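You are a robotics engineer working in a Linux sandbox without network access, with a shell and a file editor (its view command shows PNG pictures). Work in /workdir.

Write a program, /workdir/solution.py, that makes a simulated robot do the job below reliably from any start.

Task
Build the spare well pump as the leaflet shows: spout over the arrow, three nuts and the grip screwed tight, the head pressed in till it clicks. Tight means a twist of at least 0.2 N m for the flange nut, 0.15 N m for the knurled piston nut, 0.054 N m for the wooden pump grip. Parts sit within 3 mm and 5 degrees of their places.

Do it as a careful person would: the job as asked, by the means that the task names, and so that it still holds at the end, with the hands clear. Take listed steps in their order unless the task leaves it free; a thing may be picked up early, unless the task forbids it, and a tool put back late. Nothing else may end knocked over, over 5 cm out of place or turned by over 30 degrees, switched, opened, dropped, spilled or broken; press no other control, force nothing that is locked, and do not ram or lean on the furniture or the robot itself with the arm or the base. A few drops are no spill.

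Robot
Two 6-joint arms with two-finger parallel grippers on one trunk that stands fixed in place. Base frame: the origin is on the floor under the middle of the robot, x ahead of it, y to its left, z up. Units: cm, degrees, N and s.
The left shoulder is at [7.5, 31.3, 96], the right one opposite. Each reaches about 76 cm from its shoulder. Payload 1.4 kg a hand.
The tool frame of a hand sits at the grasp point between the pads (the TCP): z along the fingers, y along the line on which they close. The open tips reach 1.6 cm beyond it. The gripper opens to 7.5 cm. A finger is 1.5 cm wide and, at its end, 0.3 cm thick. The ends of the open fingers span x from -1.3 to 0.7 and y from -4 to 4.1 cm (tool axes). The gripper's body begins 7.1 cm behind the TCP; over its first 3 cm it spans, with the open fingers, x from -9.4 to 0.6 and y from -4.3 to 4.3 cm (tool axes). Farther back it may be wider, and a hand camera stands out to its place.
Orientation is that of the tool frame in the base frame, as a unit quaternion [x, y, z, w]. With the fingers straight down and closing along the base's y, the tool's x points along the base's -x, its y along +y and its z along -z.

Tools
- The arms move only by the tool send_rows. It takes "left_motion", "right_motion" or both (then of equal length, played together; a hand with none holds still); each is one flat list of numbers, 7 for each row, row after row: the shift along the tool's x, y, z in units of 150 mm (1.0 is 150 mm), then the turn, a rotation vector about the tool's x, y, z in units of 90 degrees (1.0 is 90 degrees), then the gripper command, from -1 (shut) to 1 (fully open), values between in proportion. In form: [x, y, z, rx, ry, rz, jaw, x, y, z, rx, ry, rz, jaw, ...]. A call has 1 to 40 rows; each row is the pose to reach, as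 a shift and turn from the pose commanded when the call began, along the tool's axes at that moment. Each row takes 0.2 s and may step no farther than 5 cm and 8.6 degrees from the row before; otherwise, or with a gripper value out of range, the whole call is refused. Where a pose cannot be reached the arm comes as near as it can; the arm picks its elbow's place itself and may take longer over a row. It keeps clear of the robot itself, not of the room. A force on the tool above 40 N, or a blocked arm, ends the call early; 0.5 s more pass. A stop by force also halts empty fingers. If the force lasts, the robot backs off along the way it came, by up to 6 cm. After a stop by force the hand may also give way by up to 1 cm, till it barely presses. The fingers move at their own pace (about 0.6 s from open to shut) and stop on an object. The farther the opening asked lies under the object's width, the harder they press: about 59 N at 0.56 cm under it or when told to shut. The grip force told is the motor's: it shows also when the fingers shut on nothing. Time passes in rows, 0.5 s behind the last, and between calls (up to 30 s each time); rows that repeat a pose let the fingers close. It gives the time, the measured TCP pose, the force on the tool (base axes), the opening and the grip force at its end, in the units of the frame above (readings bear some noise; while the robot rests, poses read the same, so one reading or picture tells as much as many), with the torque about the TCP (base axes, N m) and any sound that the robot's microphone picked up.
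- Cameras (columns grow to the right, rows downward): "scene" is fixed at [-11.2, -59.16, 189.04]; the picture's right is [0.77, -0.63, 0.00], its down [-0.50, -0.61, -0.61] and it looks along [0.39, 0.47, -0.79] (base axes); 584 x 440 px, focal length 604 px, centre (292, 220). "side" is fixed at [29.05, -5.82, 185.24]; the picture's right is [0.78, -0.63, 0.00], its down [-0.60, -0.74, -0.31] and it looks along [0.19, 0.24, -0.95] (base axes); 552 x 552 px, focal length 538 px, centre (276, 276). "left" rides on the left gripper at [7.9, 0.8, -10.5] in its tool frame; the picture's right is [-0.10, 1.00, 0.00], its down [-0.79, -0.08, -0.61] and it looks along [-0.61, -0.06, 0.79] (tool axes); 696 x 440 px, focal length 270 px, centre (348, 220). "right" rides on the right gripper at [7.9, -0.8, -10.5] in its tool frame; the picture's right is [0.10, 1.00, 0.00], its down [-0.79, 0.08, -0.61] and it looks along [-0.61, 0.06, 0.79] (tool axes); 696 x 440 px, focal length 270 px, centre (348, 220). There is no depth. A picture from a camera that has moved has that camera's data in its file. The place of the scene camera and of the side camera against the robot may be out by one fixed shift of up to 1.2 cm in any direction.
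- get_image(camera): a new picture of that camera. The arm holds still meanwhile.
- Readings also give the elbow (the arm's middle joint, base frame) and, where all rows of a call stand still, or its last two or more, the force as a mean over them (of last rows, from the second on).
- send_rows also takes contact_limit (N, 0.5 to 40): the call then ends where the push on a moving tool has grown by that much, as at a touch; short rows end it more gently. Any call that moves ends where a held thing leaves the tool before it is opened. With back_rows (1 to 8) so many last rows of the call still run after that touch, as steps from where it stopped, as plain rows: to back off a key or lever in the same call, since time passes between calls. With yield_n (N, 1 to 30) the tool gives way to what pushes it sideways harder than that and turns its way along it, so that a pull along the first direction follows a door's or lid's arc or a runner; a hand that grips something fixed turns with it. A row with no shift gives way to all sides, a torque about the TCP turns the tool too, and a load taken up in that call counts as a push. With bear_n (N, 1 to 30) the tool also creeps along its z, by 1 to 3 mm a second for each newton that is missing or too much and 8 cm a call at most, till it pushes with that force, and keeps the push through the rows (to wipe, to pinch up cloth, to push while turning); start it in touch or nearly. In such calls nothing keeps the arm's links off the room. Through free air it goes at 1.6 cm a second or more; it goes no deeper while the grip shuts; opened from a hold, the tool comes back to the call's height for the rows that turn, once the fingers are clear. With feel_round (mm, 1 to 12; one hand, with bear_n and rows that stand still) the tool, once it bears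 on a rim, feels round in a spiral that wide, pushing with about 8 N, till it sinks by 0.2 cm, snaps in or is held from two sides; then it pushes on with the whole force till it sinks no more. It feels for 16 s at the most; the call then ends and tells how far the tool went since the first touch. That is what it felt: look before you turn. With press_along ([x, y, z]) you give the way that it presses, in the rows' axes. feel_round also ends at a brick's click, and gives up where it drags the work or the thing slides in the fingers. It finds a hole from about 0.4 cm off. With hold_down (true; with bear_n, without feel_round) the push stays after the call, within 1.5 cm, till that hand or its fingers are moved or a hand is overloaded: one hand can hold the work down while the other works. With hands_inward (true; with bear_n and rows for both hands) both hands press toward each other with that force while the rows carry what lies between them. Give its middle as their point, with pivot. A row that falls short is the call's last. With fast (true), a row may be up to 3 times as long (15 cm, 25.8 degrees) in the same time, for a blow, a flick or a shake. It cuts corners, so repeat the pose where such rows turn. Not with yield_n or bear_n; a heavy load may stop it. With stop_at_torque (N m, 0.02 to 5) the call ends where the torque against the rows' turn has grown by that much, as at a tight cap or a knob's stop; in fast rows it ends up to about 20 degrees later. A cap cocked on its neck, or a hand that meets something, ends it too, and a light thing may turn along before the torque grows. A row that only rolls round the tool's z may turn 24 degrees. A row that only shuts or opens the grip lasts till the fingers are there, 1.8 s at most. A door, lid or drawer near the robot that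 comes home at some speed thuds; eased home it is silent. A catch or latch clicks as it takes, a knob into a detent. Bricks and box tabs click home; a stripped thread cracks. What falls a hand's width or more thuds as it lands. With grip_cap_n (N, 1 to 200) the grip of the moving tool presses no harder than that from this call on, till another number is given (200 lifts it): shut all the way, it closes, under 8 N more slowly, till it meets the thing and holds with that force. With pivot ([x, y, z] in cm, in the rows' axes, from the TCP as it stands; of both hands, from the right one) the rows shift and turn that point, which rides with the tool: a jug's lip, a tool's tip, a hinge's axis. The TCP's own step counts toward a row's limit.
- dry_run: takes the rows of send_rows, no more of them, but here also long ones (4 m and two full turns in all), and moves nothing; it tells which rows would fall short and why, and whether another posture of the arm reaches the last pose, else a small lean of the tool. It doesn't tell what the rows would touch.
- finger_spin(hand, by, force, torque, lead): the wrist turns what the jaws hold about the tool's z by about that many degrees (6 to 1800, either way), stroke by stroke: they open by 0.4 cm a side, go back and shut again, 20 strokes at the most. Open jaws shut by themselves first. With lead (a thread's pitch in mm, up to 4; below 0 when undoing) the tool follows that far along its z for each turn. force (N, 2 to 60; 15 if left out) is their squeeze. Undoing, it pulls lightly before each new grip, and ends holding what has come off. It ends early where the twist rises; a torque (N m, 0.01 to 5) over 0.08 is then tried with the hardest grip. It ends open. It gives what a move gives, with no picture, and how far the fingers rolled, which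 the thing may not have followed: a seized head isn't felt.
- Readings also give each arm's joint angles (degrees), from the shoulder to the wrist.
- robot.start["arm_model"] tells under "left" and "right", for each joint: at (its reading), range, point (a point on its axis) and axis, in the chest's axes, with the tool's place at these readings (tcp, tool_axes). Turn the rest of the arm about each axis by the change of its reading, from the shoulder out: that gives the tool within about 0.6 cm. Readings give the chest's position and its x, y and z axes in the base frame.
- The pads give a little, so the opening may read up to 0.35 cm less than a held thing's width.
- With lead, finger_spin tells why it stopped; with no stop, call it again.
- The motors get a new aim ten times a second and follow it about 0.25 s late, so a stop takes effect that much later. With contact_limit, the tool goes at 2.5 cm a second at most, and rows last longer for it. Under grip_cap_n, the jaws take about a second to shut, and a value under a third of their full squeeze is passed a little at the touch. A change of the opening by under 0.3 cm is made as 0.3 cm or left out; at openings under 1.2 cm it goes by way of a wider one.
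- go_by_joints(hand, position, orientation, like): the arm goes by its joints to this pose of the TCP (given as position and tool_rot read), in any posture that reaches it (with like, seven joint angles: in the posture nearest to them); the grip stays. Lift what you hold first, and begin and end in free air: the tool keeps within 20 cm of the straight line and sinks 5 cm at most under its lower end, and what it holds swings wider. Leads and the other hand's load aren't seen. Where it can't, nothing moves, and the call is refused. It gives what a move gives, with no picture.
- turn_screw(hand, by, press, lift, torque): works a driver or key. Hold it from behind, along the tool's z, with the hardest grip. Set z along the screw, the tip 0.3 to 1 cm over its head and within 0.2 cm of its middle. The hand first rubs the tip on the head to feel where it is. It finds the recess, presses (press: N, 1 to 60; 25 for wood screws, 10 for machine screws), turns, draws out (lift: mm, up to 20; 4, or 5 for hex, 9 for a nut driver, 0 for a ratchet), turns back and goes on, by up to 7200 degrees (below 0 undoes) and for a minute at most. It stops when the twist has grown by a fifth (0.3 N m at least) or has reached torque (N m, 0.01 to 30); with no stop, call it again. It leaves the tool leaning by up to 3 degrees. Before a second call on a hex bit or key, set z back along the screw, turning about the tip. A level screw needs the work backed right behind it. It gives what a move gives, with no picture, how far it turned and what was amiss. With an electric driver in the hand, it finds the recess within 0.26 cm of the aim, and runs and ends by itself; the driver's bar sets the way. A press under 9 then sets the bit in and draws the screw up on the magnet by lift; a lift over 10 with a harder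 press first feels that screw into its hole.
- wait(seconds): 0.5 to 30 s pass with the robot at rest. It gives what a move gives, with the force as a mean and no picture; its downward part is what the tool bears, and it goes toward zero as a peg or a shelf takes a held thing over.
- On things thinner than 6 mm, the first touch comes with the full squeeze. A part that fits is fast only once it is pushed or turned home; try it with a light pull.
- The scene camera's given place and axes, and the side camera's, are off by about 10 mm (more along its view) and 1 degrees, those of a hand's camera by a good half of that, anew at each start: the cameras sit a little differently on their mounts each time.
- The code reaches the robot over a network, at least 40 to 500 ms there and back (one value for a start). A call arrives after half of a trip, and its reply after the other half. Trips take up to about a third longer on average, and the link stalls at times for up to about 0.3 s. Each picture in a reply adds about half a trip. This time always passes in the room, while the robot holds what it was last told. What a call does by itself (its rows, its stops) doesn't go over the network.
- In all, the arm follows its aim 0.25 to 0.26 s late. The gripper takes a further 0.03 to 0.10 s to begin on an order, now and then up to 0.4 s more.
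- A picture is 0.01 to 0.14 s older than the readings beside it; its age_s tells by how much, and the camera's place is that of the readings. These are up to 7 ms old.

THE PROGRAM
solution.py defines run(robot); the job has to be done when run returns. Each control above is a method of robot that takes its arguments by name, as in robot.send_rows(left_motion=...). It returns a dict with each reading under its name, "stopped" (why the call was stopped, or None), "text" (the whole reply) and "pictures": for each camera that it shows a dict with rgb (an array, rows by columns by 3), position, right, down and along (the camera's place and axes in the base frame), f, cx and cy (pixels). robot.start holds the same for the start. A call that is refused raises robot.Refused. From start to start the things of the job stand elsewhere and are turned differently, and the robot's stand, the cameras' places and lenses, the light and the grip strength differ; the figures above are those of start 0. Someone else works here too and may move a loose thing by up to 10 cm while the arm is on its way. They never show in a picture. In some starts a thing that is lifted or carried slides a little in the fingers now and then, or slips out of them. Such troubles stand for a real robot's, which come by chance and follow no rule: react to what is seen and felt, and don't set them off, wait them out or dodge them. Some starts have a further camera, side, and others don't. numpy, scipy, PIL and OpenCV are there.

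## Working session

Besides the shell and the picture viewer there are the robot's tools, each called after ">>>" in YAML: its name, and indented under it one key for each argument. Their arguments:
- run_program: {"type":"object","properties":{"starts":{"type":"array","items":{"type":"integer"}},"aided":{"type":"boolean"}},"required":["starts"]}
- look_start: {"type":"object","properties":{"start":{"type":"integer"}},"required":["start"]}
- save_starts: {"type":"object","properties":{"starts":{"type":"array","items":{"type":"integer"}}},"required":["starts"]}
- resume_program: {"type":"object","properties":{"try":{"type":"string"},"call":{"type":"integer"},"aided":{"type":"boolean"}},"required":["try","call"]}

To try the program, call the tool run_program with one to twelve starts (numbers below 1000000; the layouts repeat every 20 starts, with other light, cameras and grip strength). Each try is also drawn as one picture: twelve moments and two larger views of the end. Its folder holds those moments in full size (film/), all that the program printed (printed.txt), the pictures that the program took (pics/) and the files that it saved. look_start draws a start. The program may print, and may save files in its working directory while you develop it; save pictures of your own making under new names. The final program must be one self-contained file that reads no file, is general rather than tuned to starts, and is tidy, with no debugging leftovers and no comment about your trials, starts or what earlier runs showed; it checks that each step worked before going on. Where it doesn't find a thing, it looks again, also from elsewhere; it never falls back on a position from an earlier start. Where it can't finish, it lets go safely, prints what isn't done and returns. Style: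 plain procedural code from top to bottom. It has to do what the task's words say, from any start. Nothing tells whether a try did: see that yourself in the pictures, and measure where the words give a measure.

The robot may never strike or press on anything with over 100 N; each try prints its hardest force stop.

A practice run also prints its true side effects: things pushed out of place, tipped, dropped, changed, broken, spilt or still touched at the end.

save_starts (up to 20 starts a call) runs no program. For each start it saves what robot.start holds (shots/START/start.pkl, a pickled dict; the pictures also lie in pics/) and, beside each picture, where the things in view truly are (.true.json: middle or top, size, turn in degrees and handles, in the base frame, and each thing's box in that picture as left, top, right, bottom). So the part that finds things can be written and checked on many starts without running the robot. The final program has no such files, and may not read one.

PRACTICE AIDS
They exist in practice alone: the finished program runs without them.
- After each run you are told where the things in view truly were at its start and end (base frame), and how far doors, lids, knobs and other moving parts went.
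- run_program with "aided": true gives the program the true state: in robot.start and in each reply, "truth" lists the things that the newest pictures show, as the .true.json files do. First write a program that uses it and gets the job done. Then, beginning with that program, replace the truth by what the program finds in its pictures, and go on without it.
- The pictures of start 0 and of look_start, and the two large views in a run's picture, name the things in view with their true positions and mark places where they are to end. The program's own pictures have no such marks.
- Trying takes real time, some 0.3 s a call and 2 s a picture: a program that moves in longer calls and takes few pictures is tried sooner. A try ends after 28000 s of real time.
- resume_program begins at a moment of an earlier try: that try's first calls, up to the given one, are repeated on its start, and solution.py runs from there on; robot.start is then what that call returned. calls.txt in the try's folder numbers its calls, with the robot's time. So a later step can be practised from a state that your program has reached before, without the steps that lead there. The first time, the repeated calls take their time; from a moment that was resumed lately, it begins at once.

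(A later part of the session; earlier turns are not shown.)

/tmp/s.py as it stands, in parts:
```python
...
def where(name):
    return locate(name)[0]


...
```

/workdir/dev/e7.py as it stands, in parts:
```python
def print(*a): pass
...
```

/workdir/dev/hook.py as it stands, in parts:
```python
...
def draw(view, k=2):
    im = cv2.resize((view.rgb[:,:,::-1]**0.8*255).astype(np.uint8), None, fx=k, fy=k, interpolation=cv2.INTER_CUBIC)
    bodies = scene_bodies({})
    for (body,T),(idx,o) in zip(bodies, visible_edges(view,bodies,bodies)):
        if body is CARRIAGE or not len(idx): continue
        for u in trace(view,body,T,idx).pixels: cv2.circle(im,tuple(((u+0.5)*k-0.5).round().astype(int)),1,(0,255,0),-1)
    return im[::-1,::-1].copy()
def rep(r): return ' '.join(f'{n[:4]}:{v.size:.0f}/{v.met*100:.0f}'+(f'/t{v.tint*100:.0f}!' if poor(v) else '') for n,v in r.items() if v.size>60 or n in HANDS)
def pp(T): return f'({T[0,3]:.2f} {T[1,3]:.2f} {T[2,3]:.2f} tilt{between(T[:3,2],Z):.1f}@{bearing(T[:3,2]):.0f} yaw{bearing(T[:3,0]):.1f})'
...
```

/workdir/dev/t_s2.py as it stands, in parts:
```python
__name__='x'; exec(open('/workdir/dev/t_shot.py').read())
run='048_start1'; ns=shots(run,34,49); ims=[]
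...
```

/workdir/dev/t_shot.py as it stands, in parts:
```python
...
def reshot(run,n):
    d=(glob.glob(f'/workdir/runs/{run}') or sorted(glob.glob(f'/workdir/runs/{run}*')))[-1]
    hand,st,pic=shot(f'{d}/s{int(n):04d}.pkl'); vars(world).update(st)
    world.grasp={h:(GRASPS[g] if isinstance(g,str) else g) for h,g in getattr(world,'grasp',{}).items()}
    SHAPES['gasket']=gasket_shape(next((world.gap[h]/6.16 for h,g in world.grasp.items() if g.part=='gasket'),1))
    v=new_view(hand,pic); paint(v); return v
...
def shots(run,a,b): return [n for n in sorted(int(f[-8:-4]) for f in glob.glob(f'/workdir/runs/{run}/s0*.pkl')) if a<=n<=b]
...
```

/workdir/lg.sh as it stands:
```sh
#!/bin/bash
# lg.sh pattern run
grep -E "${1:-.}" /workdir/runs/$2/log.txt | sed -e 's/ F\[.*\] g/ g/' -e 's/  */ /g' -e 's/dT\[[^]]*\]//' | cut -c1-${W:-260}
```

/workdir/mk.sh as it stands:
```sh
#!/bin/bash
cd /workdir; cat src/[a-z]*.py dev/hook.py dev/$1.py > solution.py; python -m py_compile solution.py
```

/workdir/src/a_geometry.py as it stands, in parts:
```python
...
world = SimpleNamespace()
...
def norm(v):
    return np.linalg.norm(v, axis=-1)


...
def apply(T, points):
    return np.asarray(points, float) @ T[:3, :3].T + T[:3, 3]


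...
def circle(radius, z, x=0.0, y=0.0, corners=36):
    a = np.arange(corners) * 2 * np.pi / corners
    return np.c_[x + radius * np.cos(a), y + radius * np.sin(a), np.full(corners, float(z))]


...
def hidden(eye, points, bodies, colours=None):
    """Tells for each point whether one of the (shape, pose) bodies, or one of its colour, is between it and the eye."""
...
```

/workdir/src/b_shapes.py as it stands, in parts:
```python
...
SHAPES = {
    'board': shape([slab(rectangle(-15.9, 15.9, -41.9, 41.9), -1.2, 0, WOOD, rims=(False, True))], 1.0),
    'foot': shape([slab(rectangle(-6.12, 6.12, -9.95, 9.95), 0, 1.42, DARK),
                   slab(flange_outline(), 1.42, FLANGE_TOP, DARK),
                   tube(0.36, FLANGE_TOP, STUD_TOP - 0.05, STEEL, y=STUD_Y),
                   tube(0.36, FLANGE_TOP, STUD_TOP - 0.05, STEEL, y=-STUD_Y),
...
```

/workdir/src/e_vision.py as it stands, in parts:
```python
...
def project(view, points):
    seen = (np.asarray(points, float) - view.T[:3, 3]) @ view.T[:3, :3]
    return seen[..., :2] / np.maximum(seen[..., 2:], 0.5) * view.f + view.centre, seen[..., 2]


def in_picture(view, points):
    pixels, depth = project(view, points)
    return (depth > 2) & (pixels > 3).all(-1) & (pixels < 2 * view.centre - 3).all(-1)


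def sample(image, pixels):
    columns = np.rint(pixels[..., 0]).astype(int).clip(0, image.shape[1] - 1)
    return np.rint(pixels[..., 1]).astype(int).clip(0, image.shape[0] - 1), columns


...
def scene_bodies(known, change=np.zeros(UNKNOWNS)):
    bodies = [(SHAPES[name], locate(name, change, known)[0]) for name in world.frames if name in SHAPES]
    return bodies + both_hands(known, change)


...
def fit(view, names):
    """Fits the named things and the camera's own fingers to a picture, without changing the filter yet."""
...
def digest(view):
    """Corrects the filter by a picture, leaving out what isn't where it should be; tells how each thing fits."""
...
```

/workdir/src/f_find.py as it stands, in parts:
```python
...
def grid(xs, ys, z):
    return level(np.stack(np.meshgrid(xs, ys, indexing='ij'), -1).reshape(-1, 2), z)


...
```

```bash
cd /workdir && cat src/l_steps.py src/m_run.py; cat dev/hook.py dev/x6.py
```

```text
# ---------------------------------------------------------------- the steps of the leaflet

def lay_in(name):
    """Lowers the gasket, the poppet or the barrel onto the foot."""
    hand, heading = bring_in(name)
    go(hand, held_at(name, heading, -SEATS[name].home), step=0.4)
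    let_go(hand, 'foot')
    loosen(name, (0.1, 0.1, 0.3, 1, 1, 1))
    expect(name, *look_both(hand))
    if not on_seat(name) or depth_of(name) < SEATS[name].home - 0.25 or between(where(name)[:3, 2], Z) > 5:
        raise Trouble(f'the {name} does not sit right')
    world.covered |= {'gasket': {'gasket'}, 'barrel': {'poppet'}}.get(name, set())


def put_on_nut(name):
    if where('nut1')[1, 3] < where('nut2')[1, 3] and not on_seat('nut1') and not on_seat('nut2'):
        left, right = where('nut2'), where('nut1')
        lay('nut1', left)
        lay('nut2', right)
    if not on_seat(name):
        hand, _ = bring_in(name)
        let_go(hand, 'foot')
        find_on_seat(name, [picture(hand) for hand in HANDS])


def tighten_nuts():
    jobs = {hand: find_strokes(hand, name, (60, 65, 55, 50, 45)) for hand, name in zip(HANDS, ('nut1', 'nut2'))}
    for group in [jobs] if not world.failures['tighten the flange nuts'] else [{hand: jobs[hand]} for hand in HANDS]:
        run_down(group)
        for hand, job in group.items():
            tighten(hand, job, 0.23)


def lower_piston(hand, heading):
    go(hand, held_at('piston', heading, 0.2 - SEATS['piston'].home), step=0.6)
    slacken(hand)
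    look_both(hand)
    if depth_of('piston') < SEATS['piston'].home - 1:
        raise Trouble('the piston does not go down the barrel')
    let_go(hand, 'barrel')
    seat('piston', SEATS['piston'].home, (0.15, 0.15, 0.03, 0.5, 0.5, 0.1))
    world.covered |= set(carried('piston'))
    expect('piston', *look_both(hand))


def insert_piston():
    lower_piston(*bring_in('piston'))


def piston_may_lean():
    loosen('piston', (0.1, 0.1, 0, 0.3, 0.3, 0))


def thread_on(name):
    """Lets the seal or the knurled nut down the rod as far as the barrel's mouth, and lets it slide on from there."""
    if not on_seat(name) or depth_of(name) < 8:
        hand, heading = bring_in(name)
        go(hand, upright(inverse(world.frames[name].T), entry('piston') + 0.3 * Z, heading), step=0.4)
        slacken(hand)
        piston_may_lean()
        look_both(hand)
        if depth_of(name) < 5:
            raise Trouble(f'the {name} does not slide down the rod')
        go(hand, upright(inverse(world.frames[name].T), entry('piston') - 0.3 * Z, heading), step=0.2)
        let_go(hand, 'piston')
    seat(name, SEATS[name].rest, (0.05, 0.05, 0.1, 1, 1, 0.1))
    world.covered.add(name)
    piston_may_lean()
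    look_both('left')


def raise_piston(hand, height):
    heading = heading_of(where(hand))
    go(hand, held_at('piston', heading, height), step=0.8)
    settle(hand, shift(z=height + depth_of('piston')) @ where(hand), [world.grasp[hand].pads], 0.25, 1.0)
    slacken(hand)


def tighten_knurl():
    """Runs the nut down while a hand holds the rod, and tightens it while a hand holds the piston's disc."""
    take_from('right', 'piston', 70, 85)
    raise_piston('right', -0.9)
    watch('left', apply(where('piston'), (0, 0, 3)), where('right'))
    look_both('right')
    world.covered -= {'seal', 'knurl'}
    view = picture('left')
    find_on_seat('knurl', [view])
    expect('seal', view)
    run_down({'left': find_strokes('left', 'knurl', (90, 80))})
    withdraw('left')
    raise_piston('right', 2.6)
    look_both('right')
    take_from('left', 'disc', -65, 90)
    job = find_strokes('right', 'knurl', (80, 90, 70))
    begin_strokes('right', job)
    tighten('right', job, 0.17)
    return_piston()


def return_piston():
    """Lets the piston that a hand holds back down the barrel."""
    hand = world.frames['piston'].parent
    if world.grasp[hand] is GRASPS['disc']:
        hand = OTHER[hand]
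        take_from(hand, 'piston', -60 * SIDE[hand], 85)
    heading = heading_of(where(hand))
    watch(OTHER[hand], entry('piston'), where(hand))
    if not on_seat('piston'):
        enter(hand, 'piston', heading, (0.7, 2.1))
    lower_piston(hand, heading)


def press_head():
    hand, heading = bring_in('head')

    def over_mouth(height):
        return upright(inverse(world.frames['head'].T), entry('piston') + height * Z, heading)

    if depth_of('head') < 5.5:
        go(hand, over_mouth(0.5), step=0.4)
        watch(OTHER[hand], entry('piston'), where(hand))
        for _ in range(2):
            slacken(hand)
            piston_may_lean()
            look_both(hand)
            settle(hand, over_mouth(0.3), holes('head'), 0.06)
        world.clicked = False
        go(hand, over_mouth(-0.5), step=0.15)
    for force in (12, 19, 25, 29, 33):
        if not world.clicked:
            push(hand, [(over_mouth(-0.5), entry('piston'))], -force * Z)
    push(hand, [(over_mouth(-0.5), entry('piston'))], 0 * Z)
    let_go(hand, 'barrel')
    loosen('head', (0.1, 0.1, 0.3, 1, 1, 0))
    expect('head', *look_both(hand))
    if not world.clicked or depth_of('head') < SEATS['head'].home - 0.25 or between(where('head')[:3, 2], Z) > 4:
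        raise Trouble('the head has not clicked home')


def twist_grip(hand, holder):
    """Bears down on the grip and turns it against the held rod; gives the twist that this takes."""
    T, point, twists_felt = where(hand), where('grip')[:3, 3], []
    for squeezed, force in ((False, 0), (True, 14)):
        if squeezed:
            shut_on(holder, GRASPS['neck'], 200)
        for angle in (0, -12, -24):
            push(hand, [(turn(Z, angle, point) @ T, point)], -force * Z)
        twists_felt.append(twist_on(hand))
        set_jaws(holder, GRASPS['neck'].width + 1.4, 2)
        push(hand, [(turn(Z, angle, point) @ T, point) for angle in (-24, 0)], 0 * Z)
    return twists_felt[1] - twists_felt[0]


def screw_on_grip():
    """Holds the grip on the rod while the other hand turns the rod into it."""
    hand, heading = bring_in('grip')
    other = OTHER[hand]
    go(hand, held_at('grip', heading, -1.3), step=0.15)
    slacken(hand)
    piston_may_lean()
    look_both(hand)
    job = find_strokes(other, 'neck', (92, 85))
    job.first, job.last = job.last, job.first
    for rounds in (7, 3, 3, 3):
        begin_strokes(other, job)
        for _ in range(rounds * 80 // (job.last - job.first)):
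            three_strokes({other: job})
        go(other, stroke_pose(job, (job.first + job.last) / 2))
        twist = twist_grip(hand, other)
        withdraw(other)
        go(hand, held_at('grip', heading, -SEATS['grip'].home - 0.3), step=0.2)
        slacken(hand)
        look(other)
        if twist > 0.06 and depth_of('grip') > SEATS['grip'].home - 0.15:
            break
    else:
        raise Trouble('the grip does not get tight')
    let_go(hand, 'barrel')
    skew = (bearing(where('foot')[:3, 0]) - bearing(where('grip')[:3, 0]) + 90) % 180 - 90
    middle, skew = (job.first + job.last) / 2, np.clip(skew, -80, 80)
    park(hand)
    go(other, stroke_pose(job, middle))
    send({other: sweep(other, job, middle, middle - skew / 2, job.gap, 8)})
    shut_on(other, GRASPS['neck'], 30)
    send({other: sweep(other, job, middle - skew / 2, middle + skew / 2, 0.0, 16)})
    set_jaws(other, job.gap, 2, grip_cap_n=200)
    world.frames['grip'].T = world.frames['grip'].T @ turn(Z, skew)
    withdraw(other)


STEPS = [SimpleNamespace(label=label, part=part, action=action) for label, part, action in (
    ('bring the foot within reach', 'foot', place_foot),
    ('lay the gasket on', 'gasket', partial(lay_in, 'gasket')),
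    ('put the poppet in', 'poppet', partial(lay_in, 'poppet')),
    ('set the barrel on', 'barrel', partial(lay_in, 'barrel')),
    ('put the first flange nut on', 'nut1', partial(put_on_nut, 'nut1')),
    ('put the second flange nut on', 'nut2', partial(put_on_nut, 'nut2')),
    ('tighten the flange nuts', 'barrel', tighten_nuts),
    ('put the piston in', 'piston', insert_piston),
    ('put the seal on', 'seal', partial(thread_on, 'seal')),
    ('put the knurled nut on', 'knurl', partial(thread_on, 'knurl')),
    ('tighten the knurled nut', 'knurl', tighten_knurl),
    ('press the head in', 'head', press_head),
    ('screw the grip on', 'grip', screw_on_grip))]


# ---------------------------------------------------------------- the survey

# Two sets of places to look from, for the left hand: point, heading, pitch and opening.
LOOKOUTS = ((((30, 10, 106), 0, 18, 0.0), ((34, 15, 100), 35, 10, OPEN), ((38, 28, 100), 0, 15, 0.0),
             ((36, 22, 101), -65, 18, OPEN)),
            (((36, 44, 99), -25, 20, OPEN), ((44, 30, 98), -35, 25, 0.0), ((30, 20, 98), -10, 0, OPEN),
             ((38, 8, 102), -15, 25, 0.0)))


def face_arrow(views):
    """Turns the foot's model round if its white arrow shows on the other side."""
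    scores = []
    for T in (where('foot'), where('foot') @ turn(Z, 180)):
        arrow, plate = (apply(T, level([(3.8, -y), (3.8, y), (4.3, -y / 2), (4.3, y / 2)], 1.45)) for y in (0.4, 4))
        score = 0
        for view in views:
            seen = in_picture(view, arrow) & ~hidden(view.T[:3, 3], arrow, view.hands + [(SHAPES['foot'], T)])
            light, dark = (view.tone[sample(view.tone, project(view, points)[0])].min(1) for points in (arrow, plate))
            score += (light[seen] - np.median(dark) - 0.12).sum()
        scores.append(score)
    if scores[1] > scores[0]:
        lay('foot', where('foot') @ turn(Z, 180))


def park_both():
    for hand in sorted(HANDS, key=lambda hand: -where(hand)[1, 3] * SIDE[hand]):
        park(hand)


def look_round():
    views = []
    park_both()
    for hand, s in SIDE.items():
        for (x, y, z), heading, pitch, gap in LOOKOUTS[world.surveys % 2]:
            T = aim((x, y * s, z), heading * s, pitch)
            if find_way(hand, T, OPEN):
                travel(hand, T, gap)
                views.append(picture(hand))
        park(hand)
    world.surveys += 1
    return views


def missed_in(name, reports):
    verdicts = [report[name] for report in reports if name in report]
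    return sum(v.size for v in verdicts if poor(v)) > sum(v.size for v in verdicts if not poor(v))


def survey(views):
    """Finds the board and every part that isn't where it was last seen."""
    if 'board' not in world.frames:
        if not any(find_board(view) for view in views):
            raise Trouble('the board is not to be seen')
        for hand in HANDS:
            find_lens(hand, [view for view in views if view.hand == hand])
    reports = digest_again(views)
    lost = [name for name in PARTS if name not in world.frames
            or (any if world.frames[name].parent is None else all)((missed_in(name, reports), world.misses[name] >= MISSES))]
    world.misses.clear()
    for view in views:
        paint(view)
    for group in (LARGE_PARTS, SMALL_PARTS):
        sought = [name for name in group if name in lost]
        found = search(sought, views)
        if 'foot' in found:
            face_arrow(views)
        for name in sought:
            if name in found:
                world.covered.discard(name)
                world.done = [step for step in world.done if step.part != name or name == 'foot' and on_seat('barrel')]
            elif not on_seat(name, 1.5):
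                world.misses[name] = MISSES
            elif world.frames[name].parent is None:
                seat(name, SEATS[name].rest, (0.1, 0.1, 0.2, 1, 1, 5))
        digest_again(views)
    if world.surveys == 1:
        world.reserved = world.fixtures = [(SHAPES[name], where(name)) for name in ('gasket', 'grip') if name in world.frames]


# ---------------------------------------------------------------- the job

def free_hands():
    """Opens empty hands, and leaves what the others hold on its seat or on the board."""
    for hand in HANDS:
        if hand not in world.grasp and where(hand)[2, 3] < 97 and world.jaw[hand] < OPEN:
            set_jaws(hand, max(world.gap[hand] + 1.4, world.jaw[hand]), 2, grip_cap_n=200)
            withdraw(hand)
    for hand, grasp in list(world.grasp.items()):
        if grasp.part == 'piston' and (carried('piston') or on_seat('piston')):
            return_piston()
        elif on_seat(grasp.part):
            let_go(hand, SEATS[grasp.part].base)
        else:
            set_down(hand)


def begin(robot):
    world.robot, world.reply = robot, robot.start
    start_filter(robot.start)
    world.sent, world.jaw = dict(world.read), dict.fromkeys(HANDS, OPEN)
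    world.trim = {hand: np.eye(4) for hand in HANDS}
    world.grasp, world.misses, world.failures, world.done = {}, Counter(), Counter(), []
    world.reserved = world.fixtures = []
    world.surveys, world.clicked = 0, False


def work():
    """Goes through the steps; after a trouble it frees the hands, looks round and takes the step up again."""
    unsure = not world.surveys
    while len(world.done) < len(STEPS):
        step = next(step for step in STEPS if step not in world.done)
        needed = PARTS if step is STEPS[0] else ('foot', step.part)
        try:
            if unsure or any(world.misses[name] >= MISSES for name in needed):
                free_hands()
                survey(look_round())
                unsure = False
                for name in needed:
                    if world.misses[name] >= MISSES:
                        raise Trouble(f'the {name} is not to be seen')
            else:
                step.action()
                world.done.append(step)
        except (Trouble, world.robot.Refused) as trouble:
            print(f'While trying to {step.label}: {trouble}.')
            world.failures[step.label] += 1
            unsure = True
            if world.failures[step.label] > 5:
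                return


def run(robot):
    begin(robot)
    work()
    for closing in (free_hands, park_both):
        try:
            closing()
        except (Trouble, robot.Refused) as trouble:
            print(f'While clearing the hands: {trouble}.')
    left = [step.label for step in STEPS if step not in world.done]
    print('Not done: ' + '; '.join(left) + '.' if left else 'The pump is built.')


# ================= dev hooks
import pickle, os, time, json
np.set_printoptions(precision=2, suppress=True, linewidth=200)
DEV = SimpleNamespace(calls=0, log=None, truth=None, n=0, save=True, t0=time.time())
TN={'pump foot':'foot','rubber gasket':'gasket','brass poppet':'poppet','pump barrel':'barrel','pump piston':'piston','leather seal':'seal','flange nut':'nut','knurled piston nut':'knurl','pump head':'head','wooden pump grip':'grip','pump board':'board'}
def L(*a):
    if DEV.log is None: DEV.log = open('log.txt', 'w')
    print(*a, file=DEV.log, flush=True)
def P(*a):
    print(*a); L(*a)
def extra(r):
    return [l for l in r['text'].split('\n') if l.strip() and not l.startswith(('t:', 'left_', 'right_', 'chest', 'left joints allow', 'right joints allow', 'stops so far', 'stopped in'))]
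def hp(T):
    return f'({T[0,3]:.2f} {T[1,3]:.2f} {T[2,3]:.2f} h{heading_of(T):.1f} p{between(T[:3,2],-Z):.1f} r{np.degrees(np.arcsin(T[2,1])):.1f})'
class Rob:
    def __init__(s, r): s.r = r; s.start = r.start; s.Refused = r.Refused
    def __getattr__(s, n):
        f = getattr(s.r, n)
        def g(**k):
            DEV.calls += 1
            r = f(**k); DEV.last = r
            if 'truth' in r and r['truth']: DEV.truth = r['truth']
            if n == 'get_image': DEV.pic = r['pictures'][k['camera']]
            return r
        return g
_send = send
def send(legs, **o):
    d = _send(legs, **o); r = world.reply
    for h, rows in legs.items():
        e = world.read[h] @ inverse(rows[-1][0])
        L(f"#{DEV.calls} t{r['t']:.0f} {h[0]} n{len(rows)} {hp(where(h))} lag{world.read[h][:3,3]-rows[-1][0][:3,3]} {step_of(e)[3:].round(1)} F{r[h+'_force']} T{r[h+'_wrist_torque']} g{r[h+'_finger_gap']}/{r[h+'_grip_force']}", o or '', r['stopped'] or '', extra(r) or '')
    return d
def draw(view, k=2):
    im = cv2.resize((view.rgb[:,:,::-1]**0.8*255).astype(np.uint8), None, fx=k, fy=k, interpolation=cv2.INTER_CUBIC)
    bodies = scene_bodies({})
    for (body,T),(idx,o) in zip(bodies, visible_edges(view,bodies,bodies)):
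        if body is CARRIAGE or not len(idx): continue
        for u in trace(view,body,T,idx).pixels: cv2.circle(im,tuple(((u+0.5)*k-0.5).round().astype(int)),1,(0,255,0),-1)
    return im[::-1,::-1].copy()
def rep(r): return ' '.join(f'{n[:4]}:{v.size:.0f}/{v.met*100:.0f}'+(f'/t{v.tint*100:.0f}!' if poor(v) else '') for n,v in r.items() if v.size>60 or n in HANDS)
def pp(T): return f'({T[0,3]:.2f} {T[1,3]:.2f} {T[2,3]:.2f} tilt{between(T[:3,2],Z):.1f}@{bearing(T[:3,2]):.0f} yaw{bearing(T[:3,0]):.1f})'
_look = look
def look(hand):
    before = where(hand); bh = {n: where(n) for h in HANDS for n in carried(h)[:1] if n in SEATS}
    v = _look(hand)
    L(f'#{DEV.calls} look {hand[0]} dT{step_of(inverse(before)@where(hand))}', rep(v.report), '|', *[f'{n} d{where(n)[:3,3]-T[:3,3]} off{where(n)[:3,3]-entry(n)} tilt{between(where(n)[:3,2],Z):.1f}' for n,T in bh.items()])
    if DEV.save: cv2.imwrite(f'o{DEV.calls:04d}.jpg', draw(v))
    return v
def truth(*names):
    for t in DEV.truth or ():
        if TN.get(t['name']) in names or not names: P('   truth', {k: v for k, v in t.items() if k not in ('box', 'size')})
def checkpoint(tag):
    d = dict(vars(world)); d.pop('robot'); d['calls'] = DEV.calls
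    pickle.dump(d, open(f'ck_{tag}.pkl', 'wb')); P(f"== {tag} call {DEV.calls} t {world.reply['t']:.0f} real {time.time()-DEV.t0:.0f}")
def restore(robot, path):
    d = pickle.load(open('/workdir/runs/' + path, 'rb')); DEV.calls = d.pop('calls'); vars(world).update(d); world.robot = Rob(robot); note(robot.start); world.grasp = getattr(world, 'grasp', {})
def snap(cam):
    world.robot.get_image(camera=cam)
_picture = picture
def picture(hand):
    d = dict(vars(world)); d.pop('robot'); d['reply'] = {k: v for k, v in d['reply'].items() if k != 'pictures'}
    d.pop('views', None); d.pop('done', None)
    state = pickle.dumps(d)
    v = _picture(hand)
    if DEV.save:
        pic = dict(DEV.pic); pic['rgb'] = cv2.imencode('.png', np.asarray(pic['rgb']), [cv2.IMWRITE_PNG_COMPRESSION, 1])[1]
        pickle.dump((hand, state, pic), open(f's{DEV.calls:04d}.pkl', 'wb'))
    return v
def rel(n, b='foot'): P(n, 'on', b, pp(inverse(where(b)) @ where(n)))

def _logged(name, fmt):
    f = globals()[name]
    def g(*a, **k):
        L(f'>> {name}', fmt(*a)); return f(*a, **k)
    globals()[name] = g
_logged('reach', lambda h, k, hold: f'{h} {k} {hp(where(GRASPS[k].part) @ hold)}')
_logged('drag', lambda k, w, h, hold: f'{k} {w} {h} foot {pp(where("foot"))} guess {pp(dragged(where("foot"), k, w)[-1])}')
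_logged('find_foot', lambda h, g, s: f'guess {pp(g)}')
_logged('begin_strokes', lambda h, j: f'{h} {j.key} {j.first} {j.last} p{between(j.hold[:3,2],-Z):.0f}')
_logged('set_down', lambda h, *a: f'{h} {world.grasp[h].part}')
_logged('park', lambda h, *a: h)
_logged('watch', lambda h, *a: h)
_logged('enter', lambda h, n, *a: f'{h} {n}')
_logged('free_hands', lambda: '')
_logged('search', lambda n, v: n)
_logged('expect', lambda n, *v: n + ' ' + ' '.join(f'{x.report[n].size:.0f}/{x.report[n].met:.2f}/{x.report[n].tint:.2f}' for x in v if n in x.report))
_logged('lay', lambda n, T: f'{n} {pp(T)}')
_logged('seat', lambda n, d, *a: f'{n} {d:.2f}')
_survey = survey
def survey(views):
    _survey(views)
    for n in PARTS:
        if n in world.frames: L('   ', n, pp(where(n)), world.frames[n].parent, world.misses[n] or '')
    checkpoint(f'survey{world.surveys}')
def _step(i, step):
    f = step.action
    def g():
        L(f'>>>> {step.label}')
        try: f()
        except Exception as e:
            import traceback; L('!!!!', repr(e), [x.name for x in traceback.extract_tb(e.__traceback__) if x.name != 'g']); raise
        if step.part in SEATS: L('   ', step.part, f'depth {depth_of(step.part):.2f}', pp(inverse(where('foot')) @ where(step.part)))
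        checkpoint(f's{i}', i)
        if i == DEV.stop: raise Stop()
    step.action = g
class Stop(Exception): pass
DEV.stop = 99
for _i, _s in enumerate(STEPS): _step(_i, _s)
def checkpoint(tag, i=None):
    d = dict(vars(world)); d.pop('robot'); d['calls'] = DEV.calls
    d['reply'] = {k: v for k, v in d['reply'].items() if k != 'pictures'}
    d['done'] = [STEPS.index(s) for s in world.done] + ([i] if i is not None else [])
    d['grasp'] = {h: [k for k in GRASPS if GRASPS[k] is g][0] for h, g in world.grasp.items()}
    pickle.dump(d, open(f'ck_{tag}.pkl', 'wb')); L(f"== {tag} call {DEV.calls} t {world.reply['t']:.0f} real {time.time()-DEV.t0:.0f}")
def restore(robot, path):
    d = pickle.load(open('/workdir/runs/' + path, 'rb')); DEV.calls = d.pop('calls'); vars(world).update(d); world.robot = Rob(robot); note(robot.start)
    world.done = [STEPS[i] for i in world.done]; world.grasp = {h: GRASPS[k] for h, k in world.grasp.items()}
_run = run
def full(robot, stop=99, resume=None):
    global begin
    DEV.stop = stop
    if resume:
        begin = lambda r: restore(robot, resume)
    try: _run(Rob(robot))
    except Stop: pass
    print(f"t {world.reply['t']:.0f} calls {DEV.calls} real {time.time()-DEV.t0:.0f}")
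def run(robot): full(robot)
```

```bash
cd /workdir/dev && cat t_shot.py; python t_shot.py 047_start13 48 50 2>&1 | tail -20; cd .. && ./mk.sh x6 && ls runs | tail -5
```

```text
exec(open('/workdir/dev/off.py').read())
def reshot(run,n):
    d=(glob.glob(f'/workdir/runs/{run}') or sorted(glob.glob(f'/workdir/runs/{run}*')))[-1]
    hand,st,pic=shot(f'{d}/s{int(n):04d}.pkl'); vars(world).update(st)
    world.grasp={h:(GRASPS[g] if isinstance(g,str) else g) for h,g in getattr(world,'grasp',{}).items()}
    SHAPES['gasket']=gasket_shape(next((world.gap[h]/6.16 for h,g in world.grasp.items() if g.part=='gasket'),1))
    v=new_view(hand,pic); paint(v); return v
def nextshot(run,n):
    hand,st,pic=shot(f'/workdir/runs/{run}/s{int(n):04d}.pkl')
    for h in HANDS: note_pose(h,st['read'][h])
    world.gap=st['gap']; v=new_view(hand,pic); paint(v); return v
def shots(run,a,b): return [n for n in sorted(int(f[-8:-4]) for f in glob.glob(f'/workdir/runs/{run}/s0*.pkl')) if a<=n<=b]
if __name__=='__main__':
  ims=[]
  for n in sys.argv[2:]:
    v=reshot(sys.argv[1],n); t0=time.time(); r=digest(v); print(n,f'{time.time()-t0:.1f}s',rep(r))
    for h,g in world.grasp.items(): print('   ',h,g.part,'tilt',round(between(where(g.part)[:3,2],Z),1),apply(world.frames[g.part].T,g.point)-g.pads)
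    ims.append(draw(v)[100:700,400:1000])
  cv2.imwrite('/workdir/v/a.png',np.hstack(ims))
48 0.1s board:292/1.00/0.96 foot:894/0.78/0.83 knurl:144/1.00/0.99 piston:585/0.99/0.64 nut1:193/0.81/0.76 nut2:441/0.99/0.74 right:120/0.94/0.84
    right nut1 tilt 8.1 [ 0.05 -0.   -0.01]
50 1.6s board:381/0.94/1.00 foot:530/0.99/0.93 grip:402/0.81/0.35 barrel:26/0.68/0.67 gasket:11/0.91/0.83 nut1:168/1.00/0.71 nut2:403/0.99/0.74 poppet:54/0.97/0.78 right:120/1.00/0.71
    right nut1 tilt 7.9 [-0.07  0.02 -0.2 ]
047_start6
048_start1
048_start13
048_start15
048_start9
```

View /workdir/v/a.png

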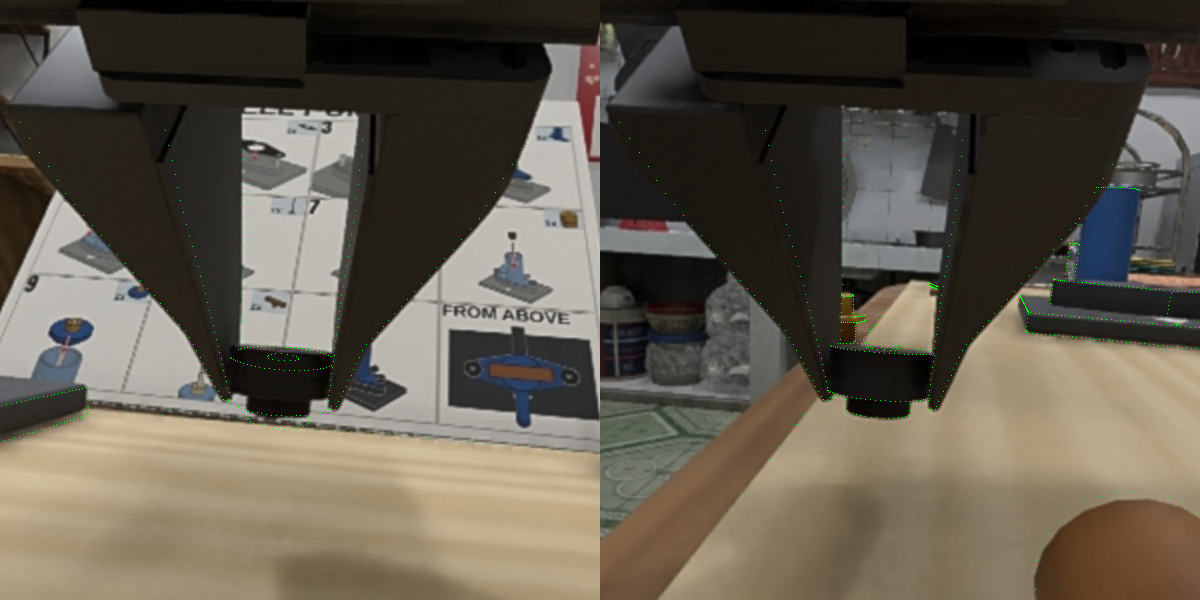

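```bash
cd /workdir && W=230 ./lg.sh "." 048_start13 | tail -30
```

```text
#39 t68 l n16 (26.98 38.02 101.23 h-9.3 p20.2 r-0.1) lag[-0.12 0.18 0.14] [0.2 0. 0.4] g4.43/0.1 
#40 t71 r n12 (48.28 -4.62 77.50 h-0.5 p49.9 r-0.2) lag[-0.16 0.01 -0.08] [-0.2 0.1 0.2] g4.43/0.1 
#41 look r  foot:1271/73 knur:97/100 nut1:201/99 pist:428/98 nut2:332/96 righ:238/97 |
>> expect nut1 201/0.99/0.90
#42 t73 r n2 (50.28 -4.67 75.97 h-1.8 p50.2 r-0.1) lag[-0.03 -0.05 -0.01] [-0.1 -0.2 0.2] g4.43/0.0 
#43 look r  foot:893/73 knur:102/93 nut1:263/99 pist:422/98 nut2:390/99 righ:238/100 |
#44 t74 r n1 (51.44 -4.64 74.88 h-2.1 p50.2 r0.0) lag[-0.1 0.07 -0.14] [ 0.1 -0.2 0.2] g4.43/0.0 
#45 t75 r n1 (51.44 -4.66 74.92 h-2.2 p50.2 r-0.0) lag[-0.13 0.08 -0.16] [ 0. -0.3 0.1] g4.43/0.1 
#46 t76 r n1 (51.58 -4.61 75.04 h-2.2 p50.2 r-0.0) lag[-0.03 0.15 -0.08] [ 0.1 -0.4 0.1] g4.43/0.1 
#47 t78 r n3 (51.59 -4.68 75.00 h-2.2 p50.1 r0.1) lag[-0.02 0.08 -0.12] [ 0.2 -0.3 0.2] g2.45/26.0 {'grip_cap_n': 30} 
#48 t79 r n2 (51.41 -4.64 78.37 h-2.1 p49.8 r-0.1) lag[-0.25 0.09 -0.23] [-0.2 0.1 0.3] g2.45/26.2 
#49 look r  boar:311/100 foot:1158/76 knur:148/100 nut1:246/81 pist:584/96 nut2:432/96 righ:119/95 | nut1 d[-0.9 0. -0.05] off[ 1.42 -18.03 -3.22] tilt16.7
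>> expect nut1 246/0.81/0.82
>> set_down right nut1
!!!! Trouble('there is no place to set the nut1 down') ['place_foot', 'move_aside', 'set_down']
>> free_hands 
>> set_down right nut1
>> free_hands 
>> set_down right nut1
>> free_hands 
>> set_down right nut1
>> free_hands 
>> set_down right nut1
>> free_hands 
>> set_down right nut1
>> free_hands 
>> set_down right nut1
>> park left
>> park right
#50 t89 r n12 (27.05 -38.20 100.95 h9.5 p19.7 r-0.1) lag[-0.04 -0.19 -0.1 ] [-0.1 -0. -0.1] g2.45/26.3 
```

```bash
cd /workdir/dev && cat > t_z.py <<'E'
exec(open('/workdir/dev/t_shot.py').read().split("if __name__")[0])
ims=[];raw=[]
for n in sys.argv[2:]:
    v=reshot(sys.argv[1],n)
    a=draw(v,4)
    r=digest(v); print(n,rep(r))
    for h,g in world.grasp.items(): print('   ',h,g.part,pp(where(g.part)),apply(world.frames[g.part].T,g.point)-g.pads, 'eye',v.T[:3,3])
    b=draw(v,4)
    ims.append(np.vstack([x[780:1130,1150:1600] for x in (a,b)]))
cv2.imwrite('/workdir/v/a.png',np.hstack(ims))
E
python t_z.py 048_start13 43 49
```

```text
43 foot:871/0.75/0.96 knurl:102/0.93/0.96 nut1:263/0.99/0.72 piston:419/0.99/0.97 nut2:389/0.99/0.74 right:238/1.00/0.90
49 board:311/1.00/0.96 foot:1007/0.87/0.85 knurl:148/1.00/0.97 nut1:198/0.84/0.84 piston:583/0.97/0.66 nut2:427/0.97/0.75 right:120/0.95/0.84Traceback (most recent call last):
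  File "/workdir/dev/t_z.py", line 7, in <module>
    for h,g in world.grasp.items(): print('   ',h,g.part,pp(where(g.part)),apply(world.frames[g.part].T,g.point)-g.pads, 'eye',v.T[:3,3])
                                                         ^^
NameError: name 'pp' is not defined. Did you mean: 'np'?
```

View /workdir/v/a.png

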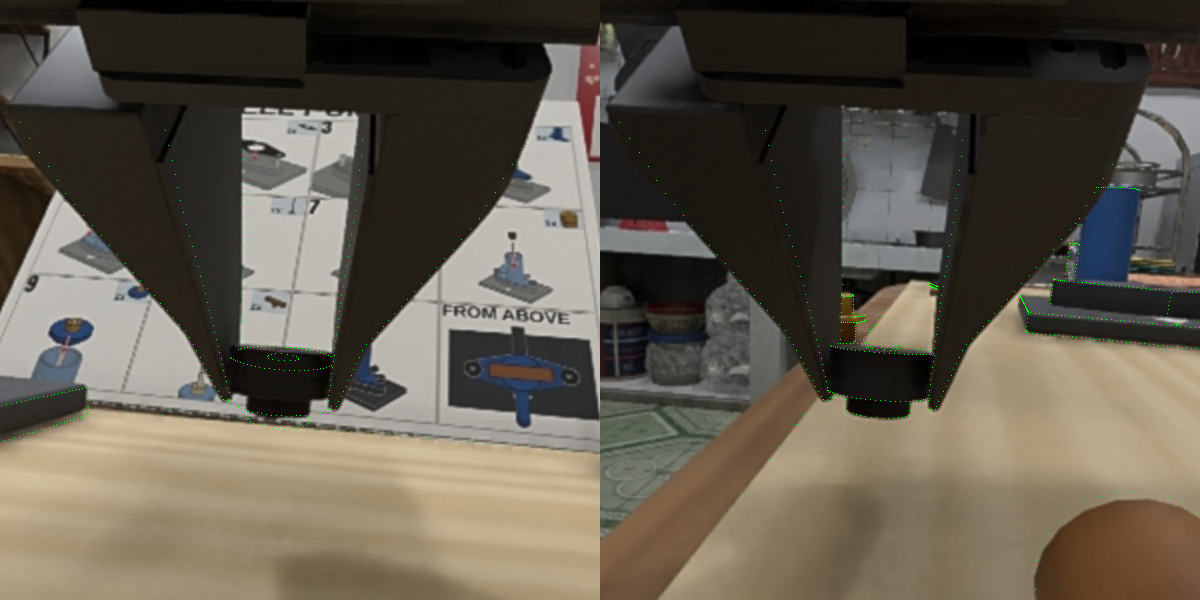

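```bash
cd /workdir/dev && cat off.py && echo "def pp(T): return f'({T[0,3]:.2f} {T[1,3]:.2f} {T[2,3]:.2f} tilt{between(T[:3,2],Z):.1f}@{bearing(T[:3,2]):.0f} yaw{bearing(T[:3,0]):.1f})'" >> off.py; python t_z.py 048_start13 43 49
```

```text
import pickle,glob,sys,os,time
def load(*parts):
    return '\n'.join(open(f).read() for p in parts for f in sorted(glob.glob(f'/workdir/src/{p}*.py')))
exec(compile(load('[a-z]'),'sol','exec'))
np.set_printoptions(precision=2, suppress=True, linewidth=180)
TN={'pump foot':'foot','rubber gasket':'gasket','brass poppet':'poppet','pump barrel':'barrel','pump piston':'piston','leather seal':'seal','flange nut':'nut','knurled piston nut':'knurl','pump head':'head','wooden pump grip':'grip','pump board':'board'}
MID={'foot':(-0.7,0,3.2),'gasket':(0,0,.15),'poppet':(0,0,1.62),'barrel':(2.65,0,6.22),'piston':(0,0,8.25),'seal':(0,0,.7),'nut':(0,0,.8),'knurl':(0,0,1.3),'head':(0,0,1.38),'grip':(0,0,1.94),'board':(0,0,0)}
def truth_poses(L):
    out={}
    for t in L:
        n=TN[t['name']]; T=shift(*t['centre'])@turn(Z,t['yaw']-90)@shift(*-np.array(MID[n]))
        if n=='nut':
            n='nut1' if 'nut1' not in out or norm(out['nut1'][0][:3,3]-T[:3,3])<0.5 else 'nut2'
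        out[n]=(T,t.get('tilt',0))
    if 'head' in out and 'gasket' in out and 'board' not in out:
        G=out['gasket'][0]; B=G@shift(-10,29,-0.8); out['board']=(B,0)
    if 'board' in out and out['board'][0][0,0]<0: out['board']=(out['board'][0]@turn(Z,180),0)
    return out
def draw(view,names=None,k=2,gamma=1):
    im=cv2.resize((view.rgb[:,:,::-1]**gamma*255).astype(np.uint8),None,fx=k,fy=k,interpolation=cv2.INTER_CUBIC)
    bodies=scene_bodies({})
    for (body,T),(idx,o) in zip(bodies,visible_edges(view,bodies,bodies)):
        if body is CARRIAGE or not len(idx): continue
        for u in trace(view,body,T,idx).pixels: cv2.circle(im,tuple(((u+0.5)*k-0.5).round().astype(int)),0 if k<3 else 1,(0,255,0),-1)
    return im[::-1,::-1].copy()
def rep(r): return ' '.join(f'{n}:{v.size:.0f}/{v.met:.2f}/{v.tint:.2f}' for n,v in r.items())
def shot(f):
    hand,state,pic=pickle.load(open(f,'rb')); pic['rgb']=cv2.imdecode(pic['rgb'],1); return hand,pickle.loads(state),pic
def ck(path):
    d=pickle.load(open('/workdir/runs/'+path,'rb')); d.pop('calls'); vars(world).update(d)
def hp(T):
    return f'({T[0,3]:.2f} {T[1,3]:.2f} {T[2,3]:.2f} h{heading_of(T):.1f} p{between(T[:3,2],-Z):.1f} r{np.degrees(np.arcsin(T[2,1])):.1f})'
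43 foot:871/0.75/0.96 knurl:102/0.93/0.96 nut1:263/0.99/0.72 piston:419/0.99/0.97 nut2:389/0.99/0.74 right:238/1.00/0.90
49 board:311/1.00/0.96 foot:1007/0.87/0.85 knurl:148/1.00/0.97 nut1:198/0.84/0.84 piston:583/0.97/0.66 nut2:427/0.97/0.75 right:120/0.95/0.84
    right nut1 (52.07 -4.70 76.48 tilt8.4@-179 yaw-2.4) [ 0.13  0.01 -0.09] eye [38.68 -5.35 79.04]
```

View /workdir/v/a.png

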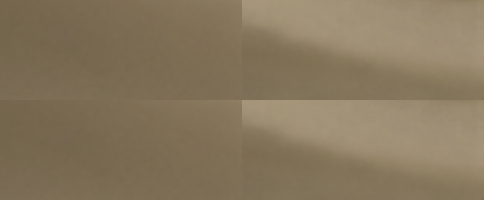

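```bash
cd /workdir/dev && sed -i 's/draw(v,4)/draw(v,None,4,0.7)/g; s/780:1130,1150:1600/750:1150,1130:1630/' t_z.py && python t_z.py 048_start13 43 49
```

```text
43 foot:871/0.75/0.96 knurl:102/0.93/0.96 nut1:263/0.99/0.72 piston:419/0.99/0.97 nut2:389/0.99/0.74 right:238/1.00/0.90
49 board:311/1.00/0.96 foot:1007/0.87/0.85 knurl:148/1.00/0.97 nut1:198/0.84/0.84 piston:583/0.97/0.66 nut2:427/0.97/0.75 right:120/0.95/0.84
    right nut1 (52.07 -4.70 76.48 tilt8.4@-179 yaw-2.4) [ 0.13  0.01 -0.09] eye [38.68 -5.35 79.04]
```

View /workdir/v/a.png

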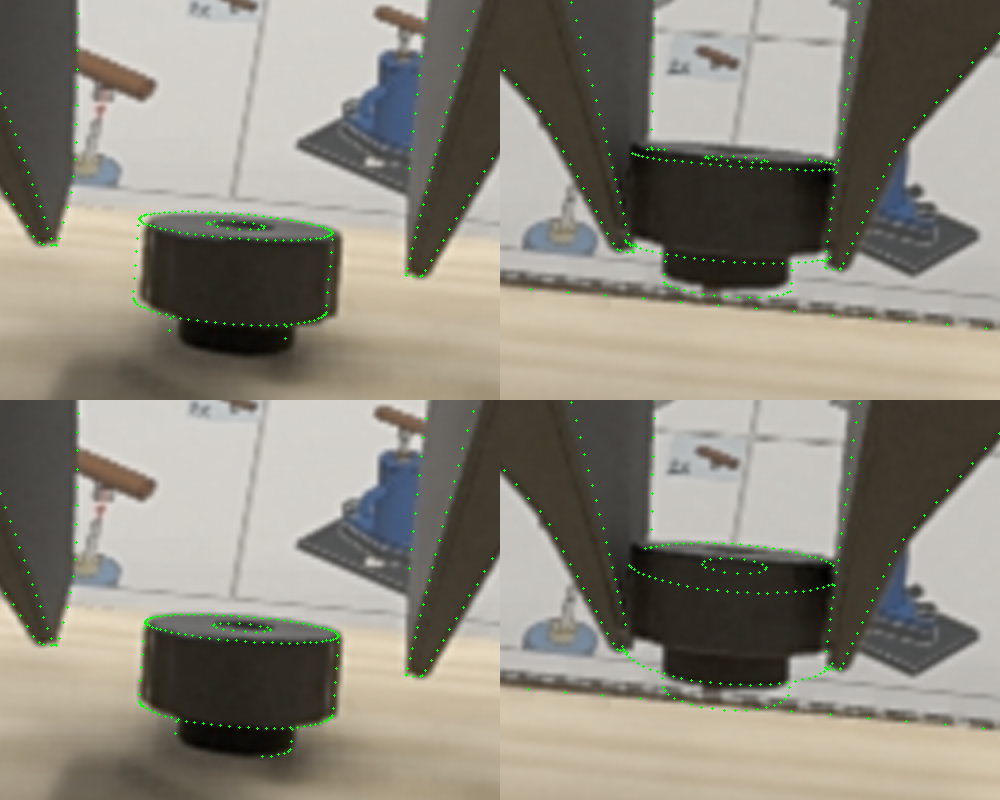

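```bash
cd /workdir/dev && cat > t_it.py <<'E'
exec(open('/workdir/dev/t_shot.py').read().split("if __name__")[0])
v=reshot(sys.argv[1],sys.argv[2]); name=sys.argv[3]
box=[int(x) for x in sys.argv[4:8]] if len(sys.argv)>4 else (283,187,408,287)
_fe=find_edges; ims=[]; k=4
base=cv2.resize((v.rgb[:,:,::-1]**0.7*255).astype(np.uint8),None,fx=k,fy=k,interpolation=cv2.INTER_CUBIC)
_tr=trace; last={}
def trace(view,body,T,index):
    last['b']=body; last['T']=T; return _tr(view,body,T,index)
def find_edges(view,edge,outline,spread):
    m,c=_fe(view,edge,outline,spread)
    if last['b'] is SHAPES[name] and norm(last['T'][:3,3]-where(name)[:3,3])<2:
        im=base.copy()
        for u,n,mm,cc in zip(edge.pixels,edge.normals,m,c):
            a=tuple(((u+0.5)*k-0.5).round().astype(int)); b=tuple(((u+n*mm+0.5)*k-0.5).round().astype(int))
            cv2.line(im,a,b,(0,int(255*(1-cc)),255),1); cv2.circle(im,a,1,(0,255,0),-1)
        im=im[::-1,::-1][box[1]*k:box[3]*k,box[0]*k:box[2]*k].copy(); cv2.putText(im,f'{spread:.1f} {pp(last["T"])}',(2,12),0,0.4,(255,0,0)); ims.append(im)
    return m,c
names=[n for n in world.frames if n in SHAPES and n not in world.covered]
ch,inf,r=fit(v,names); print(rep(r),len(ims))
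ims=ims[:6]
while len(ims)%3: ims.append(0*ims[0])
cv2.imwrite('/workdir/v/a.png',np.vstack([np.hstack(ims[i:i+3]) for i in range(0,len(ims),3)]))
E
python t_it.py 048_start13 49 nut1
```

```text
board:311/1.00/0.96 foot:1007/0.87/0.85 knurl:148/1.00/0.97 nut1:198/0.84/0.84 piston:583/0.97/0.66 nut2:427/0.97/0.75 right:120/0.95/0.84 8
```

View /workdir/v/a.png

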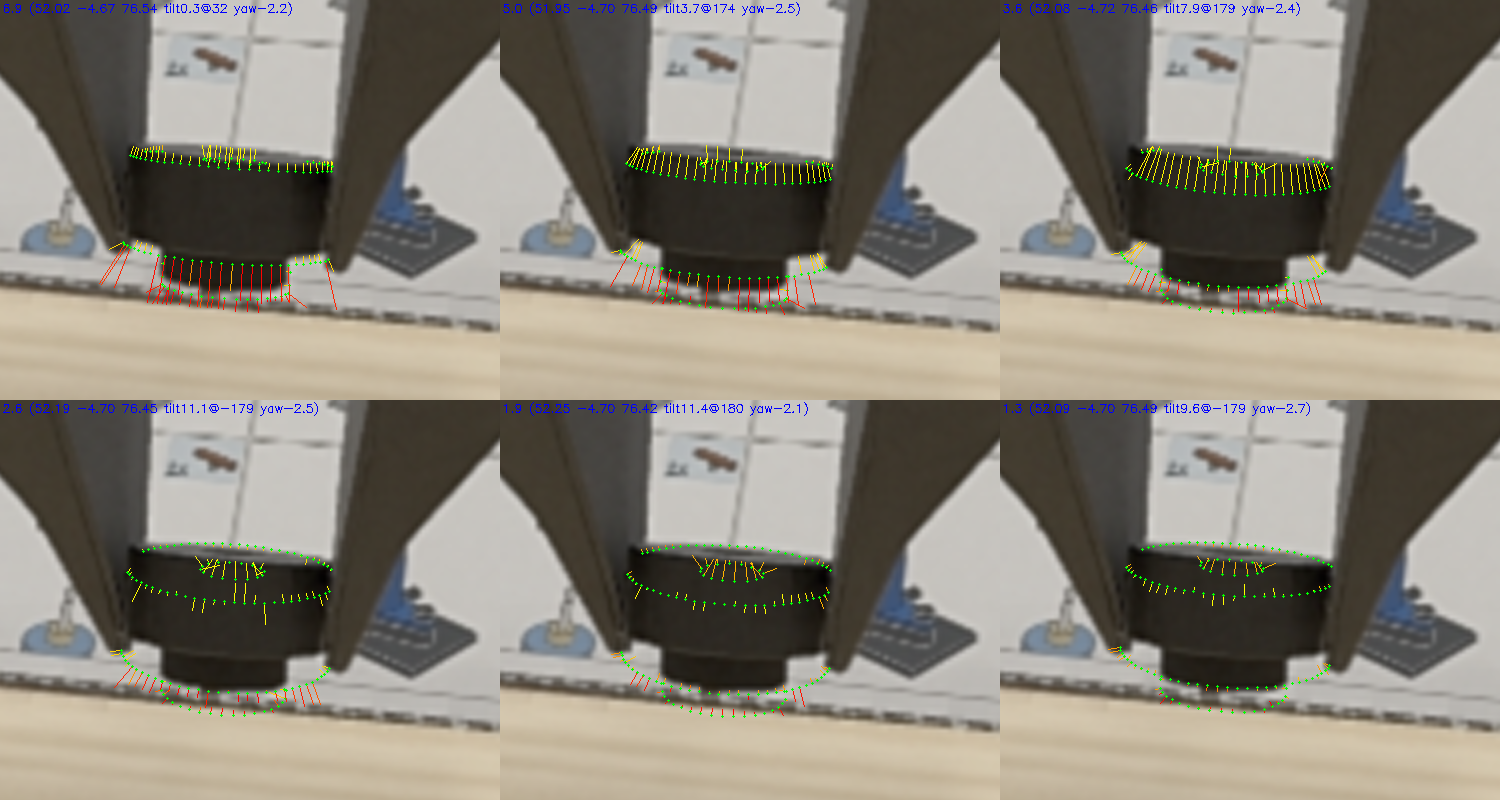

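```bash
cd /workdir/dev && cat > t_pal.py <<'E'
exec(open('/workdir/dev/t_shot.py').read().split("if __name__")[0])
import random
random.seed(1)
ims=[]
for run in sorted(glob.glob('/workdir/runs/04[78]_*')):
    run=os.path.basename(run); ns=shots(run,20,999)
    pa=[];fo=[]
    for n in random.sample(ns,min(5,len(ns))):
        v=reshot(run,n)
        if 'foot' not in world.frames: continue
        logs=np.log(v.rgb+0.02); logs=np.stack([logs[...,0]-logs[...,1],logs[...,2]-logs[...,1],logs[...,1]],-1)-world.wood[v.hand]
        bodies=[b for b in scene_bodies({})]
        for pts,out in ((apply(where('board'),[(16.5+14.5*s,y,-1.2+28.2*s) for s in np.arange(.1,.9,.03) for y in range(-19,19)]),pa),(apply(where('foot'),grid(np.r_[-5.5:-3.4:.5],np.arange(-9,9),1.45)),fo)):
            pts=pts[in_picture(v,pts)]; pts=pts[~hidden(v.T[:3,3],pts,bodies)]
            if len(pts)>20:
                L=logs[sample(logs,project(v,pts)[0])]; L=L[L[:,2]>=np.percentile(L[:,2],50)]; out.append(np.median(L,0))
    print(run,'paper',*pa,'\n      foot',*fo)
E
python t_pal.py
```

```text
047_start0 paper [-0.08  0.15  0.02] [-0.09  0.18  0.07] [-0.08  0.16  0.01] [-0.08  0.17 -0.  ] [-0.08  0.17  0.02] 
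      foot [-0.    0.01 -0.04]
047_start13 paper [-0.08  0.16 -0.45] [-0.09  0.17  0.08] [-0.08  0.16 -0.44] [-0.08  0.16 -0.43] [-0.08  0.16  0.08] 
      foot
047_start2 paper [-0.09  0.17  0.12] [-0.08  0.17 -0.  ] [-0.08  0.17 -0.01] [-0.08  0.17  0.06] [-0.08  0.17 -0.02] 
      foot
047_start6 paper [-0.08  0.17  0.1 ] [-0.09  0.19  0.07] [-0.08  0.16  0.1 ] [-0.09  0.19  0.1 ] 
      foot [-0.12  0.22 -0.74] [-0.11  0.22 -0.56] [-0.02  0.03  0.02]
048_start1 paper [-0.09  0.19 -0.03] [-0.09  0.17 -0.01] [-0.09  0.19 -0.02] [-0.09  0.17 -0.04] 
      foot [-0.12  0.22 -0.64]
048_start13 paper [-0.08  0.16  0.07] [-0.09  0.16  0.12] [-0.09  0.17  0.08] [-0.08  0.16  0.08] [-0.08  0.16  0.08] 
      foot [-0.05  0.09 -0.35] [-0.11  0.22 -0.47]
048_start15 paper [-0.07  0.17  0.03] [-0.08  0.16  0.09] [-0.07  0.17  0.06] 
      foot [-0.12  0.24 -0.77] [-0.13  0.25 -0.71] [-0.14  0.26 -0.85] [-0.06  0.12 -0.48]
048_start9 paper [-0.07  0.15  0.04] [-0.07  0.15  0.03] [-0.09  0.18  0.14] [-0.09  0.18  0.14] [-0.08  0.16  0.13] 
      foot [-0.12  0.23 -0.98] [-0.11  0.23 -1.  ] [-0.1   0.22 -0.83]
```

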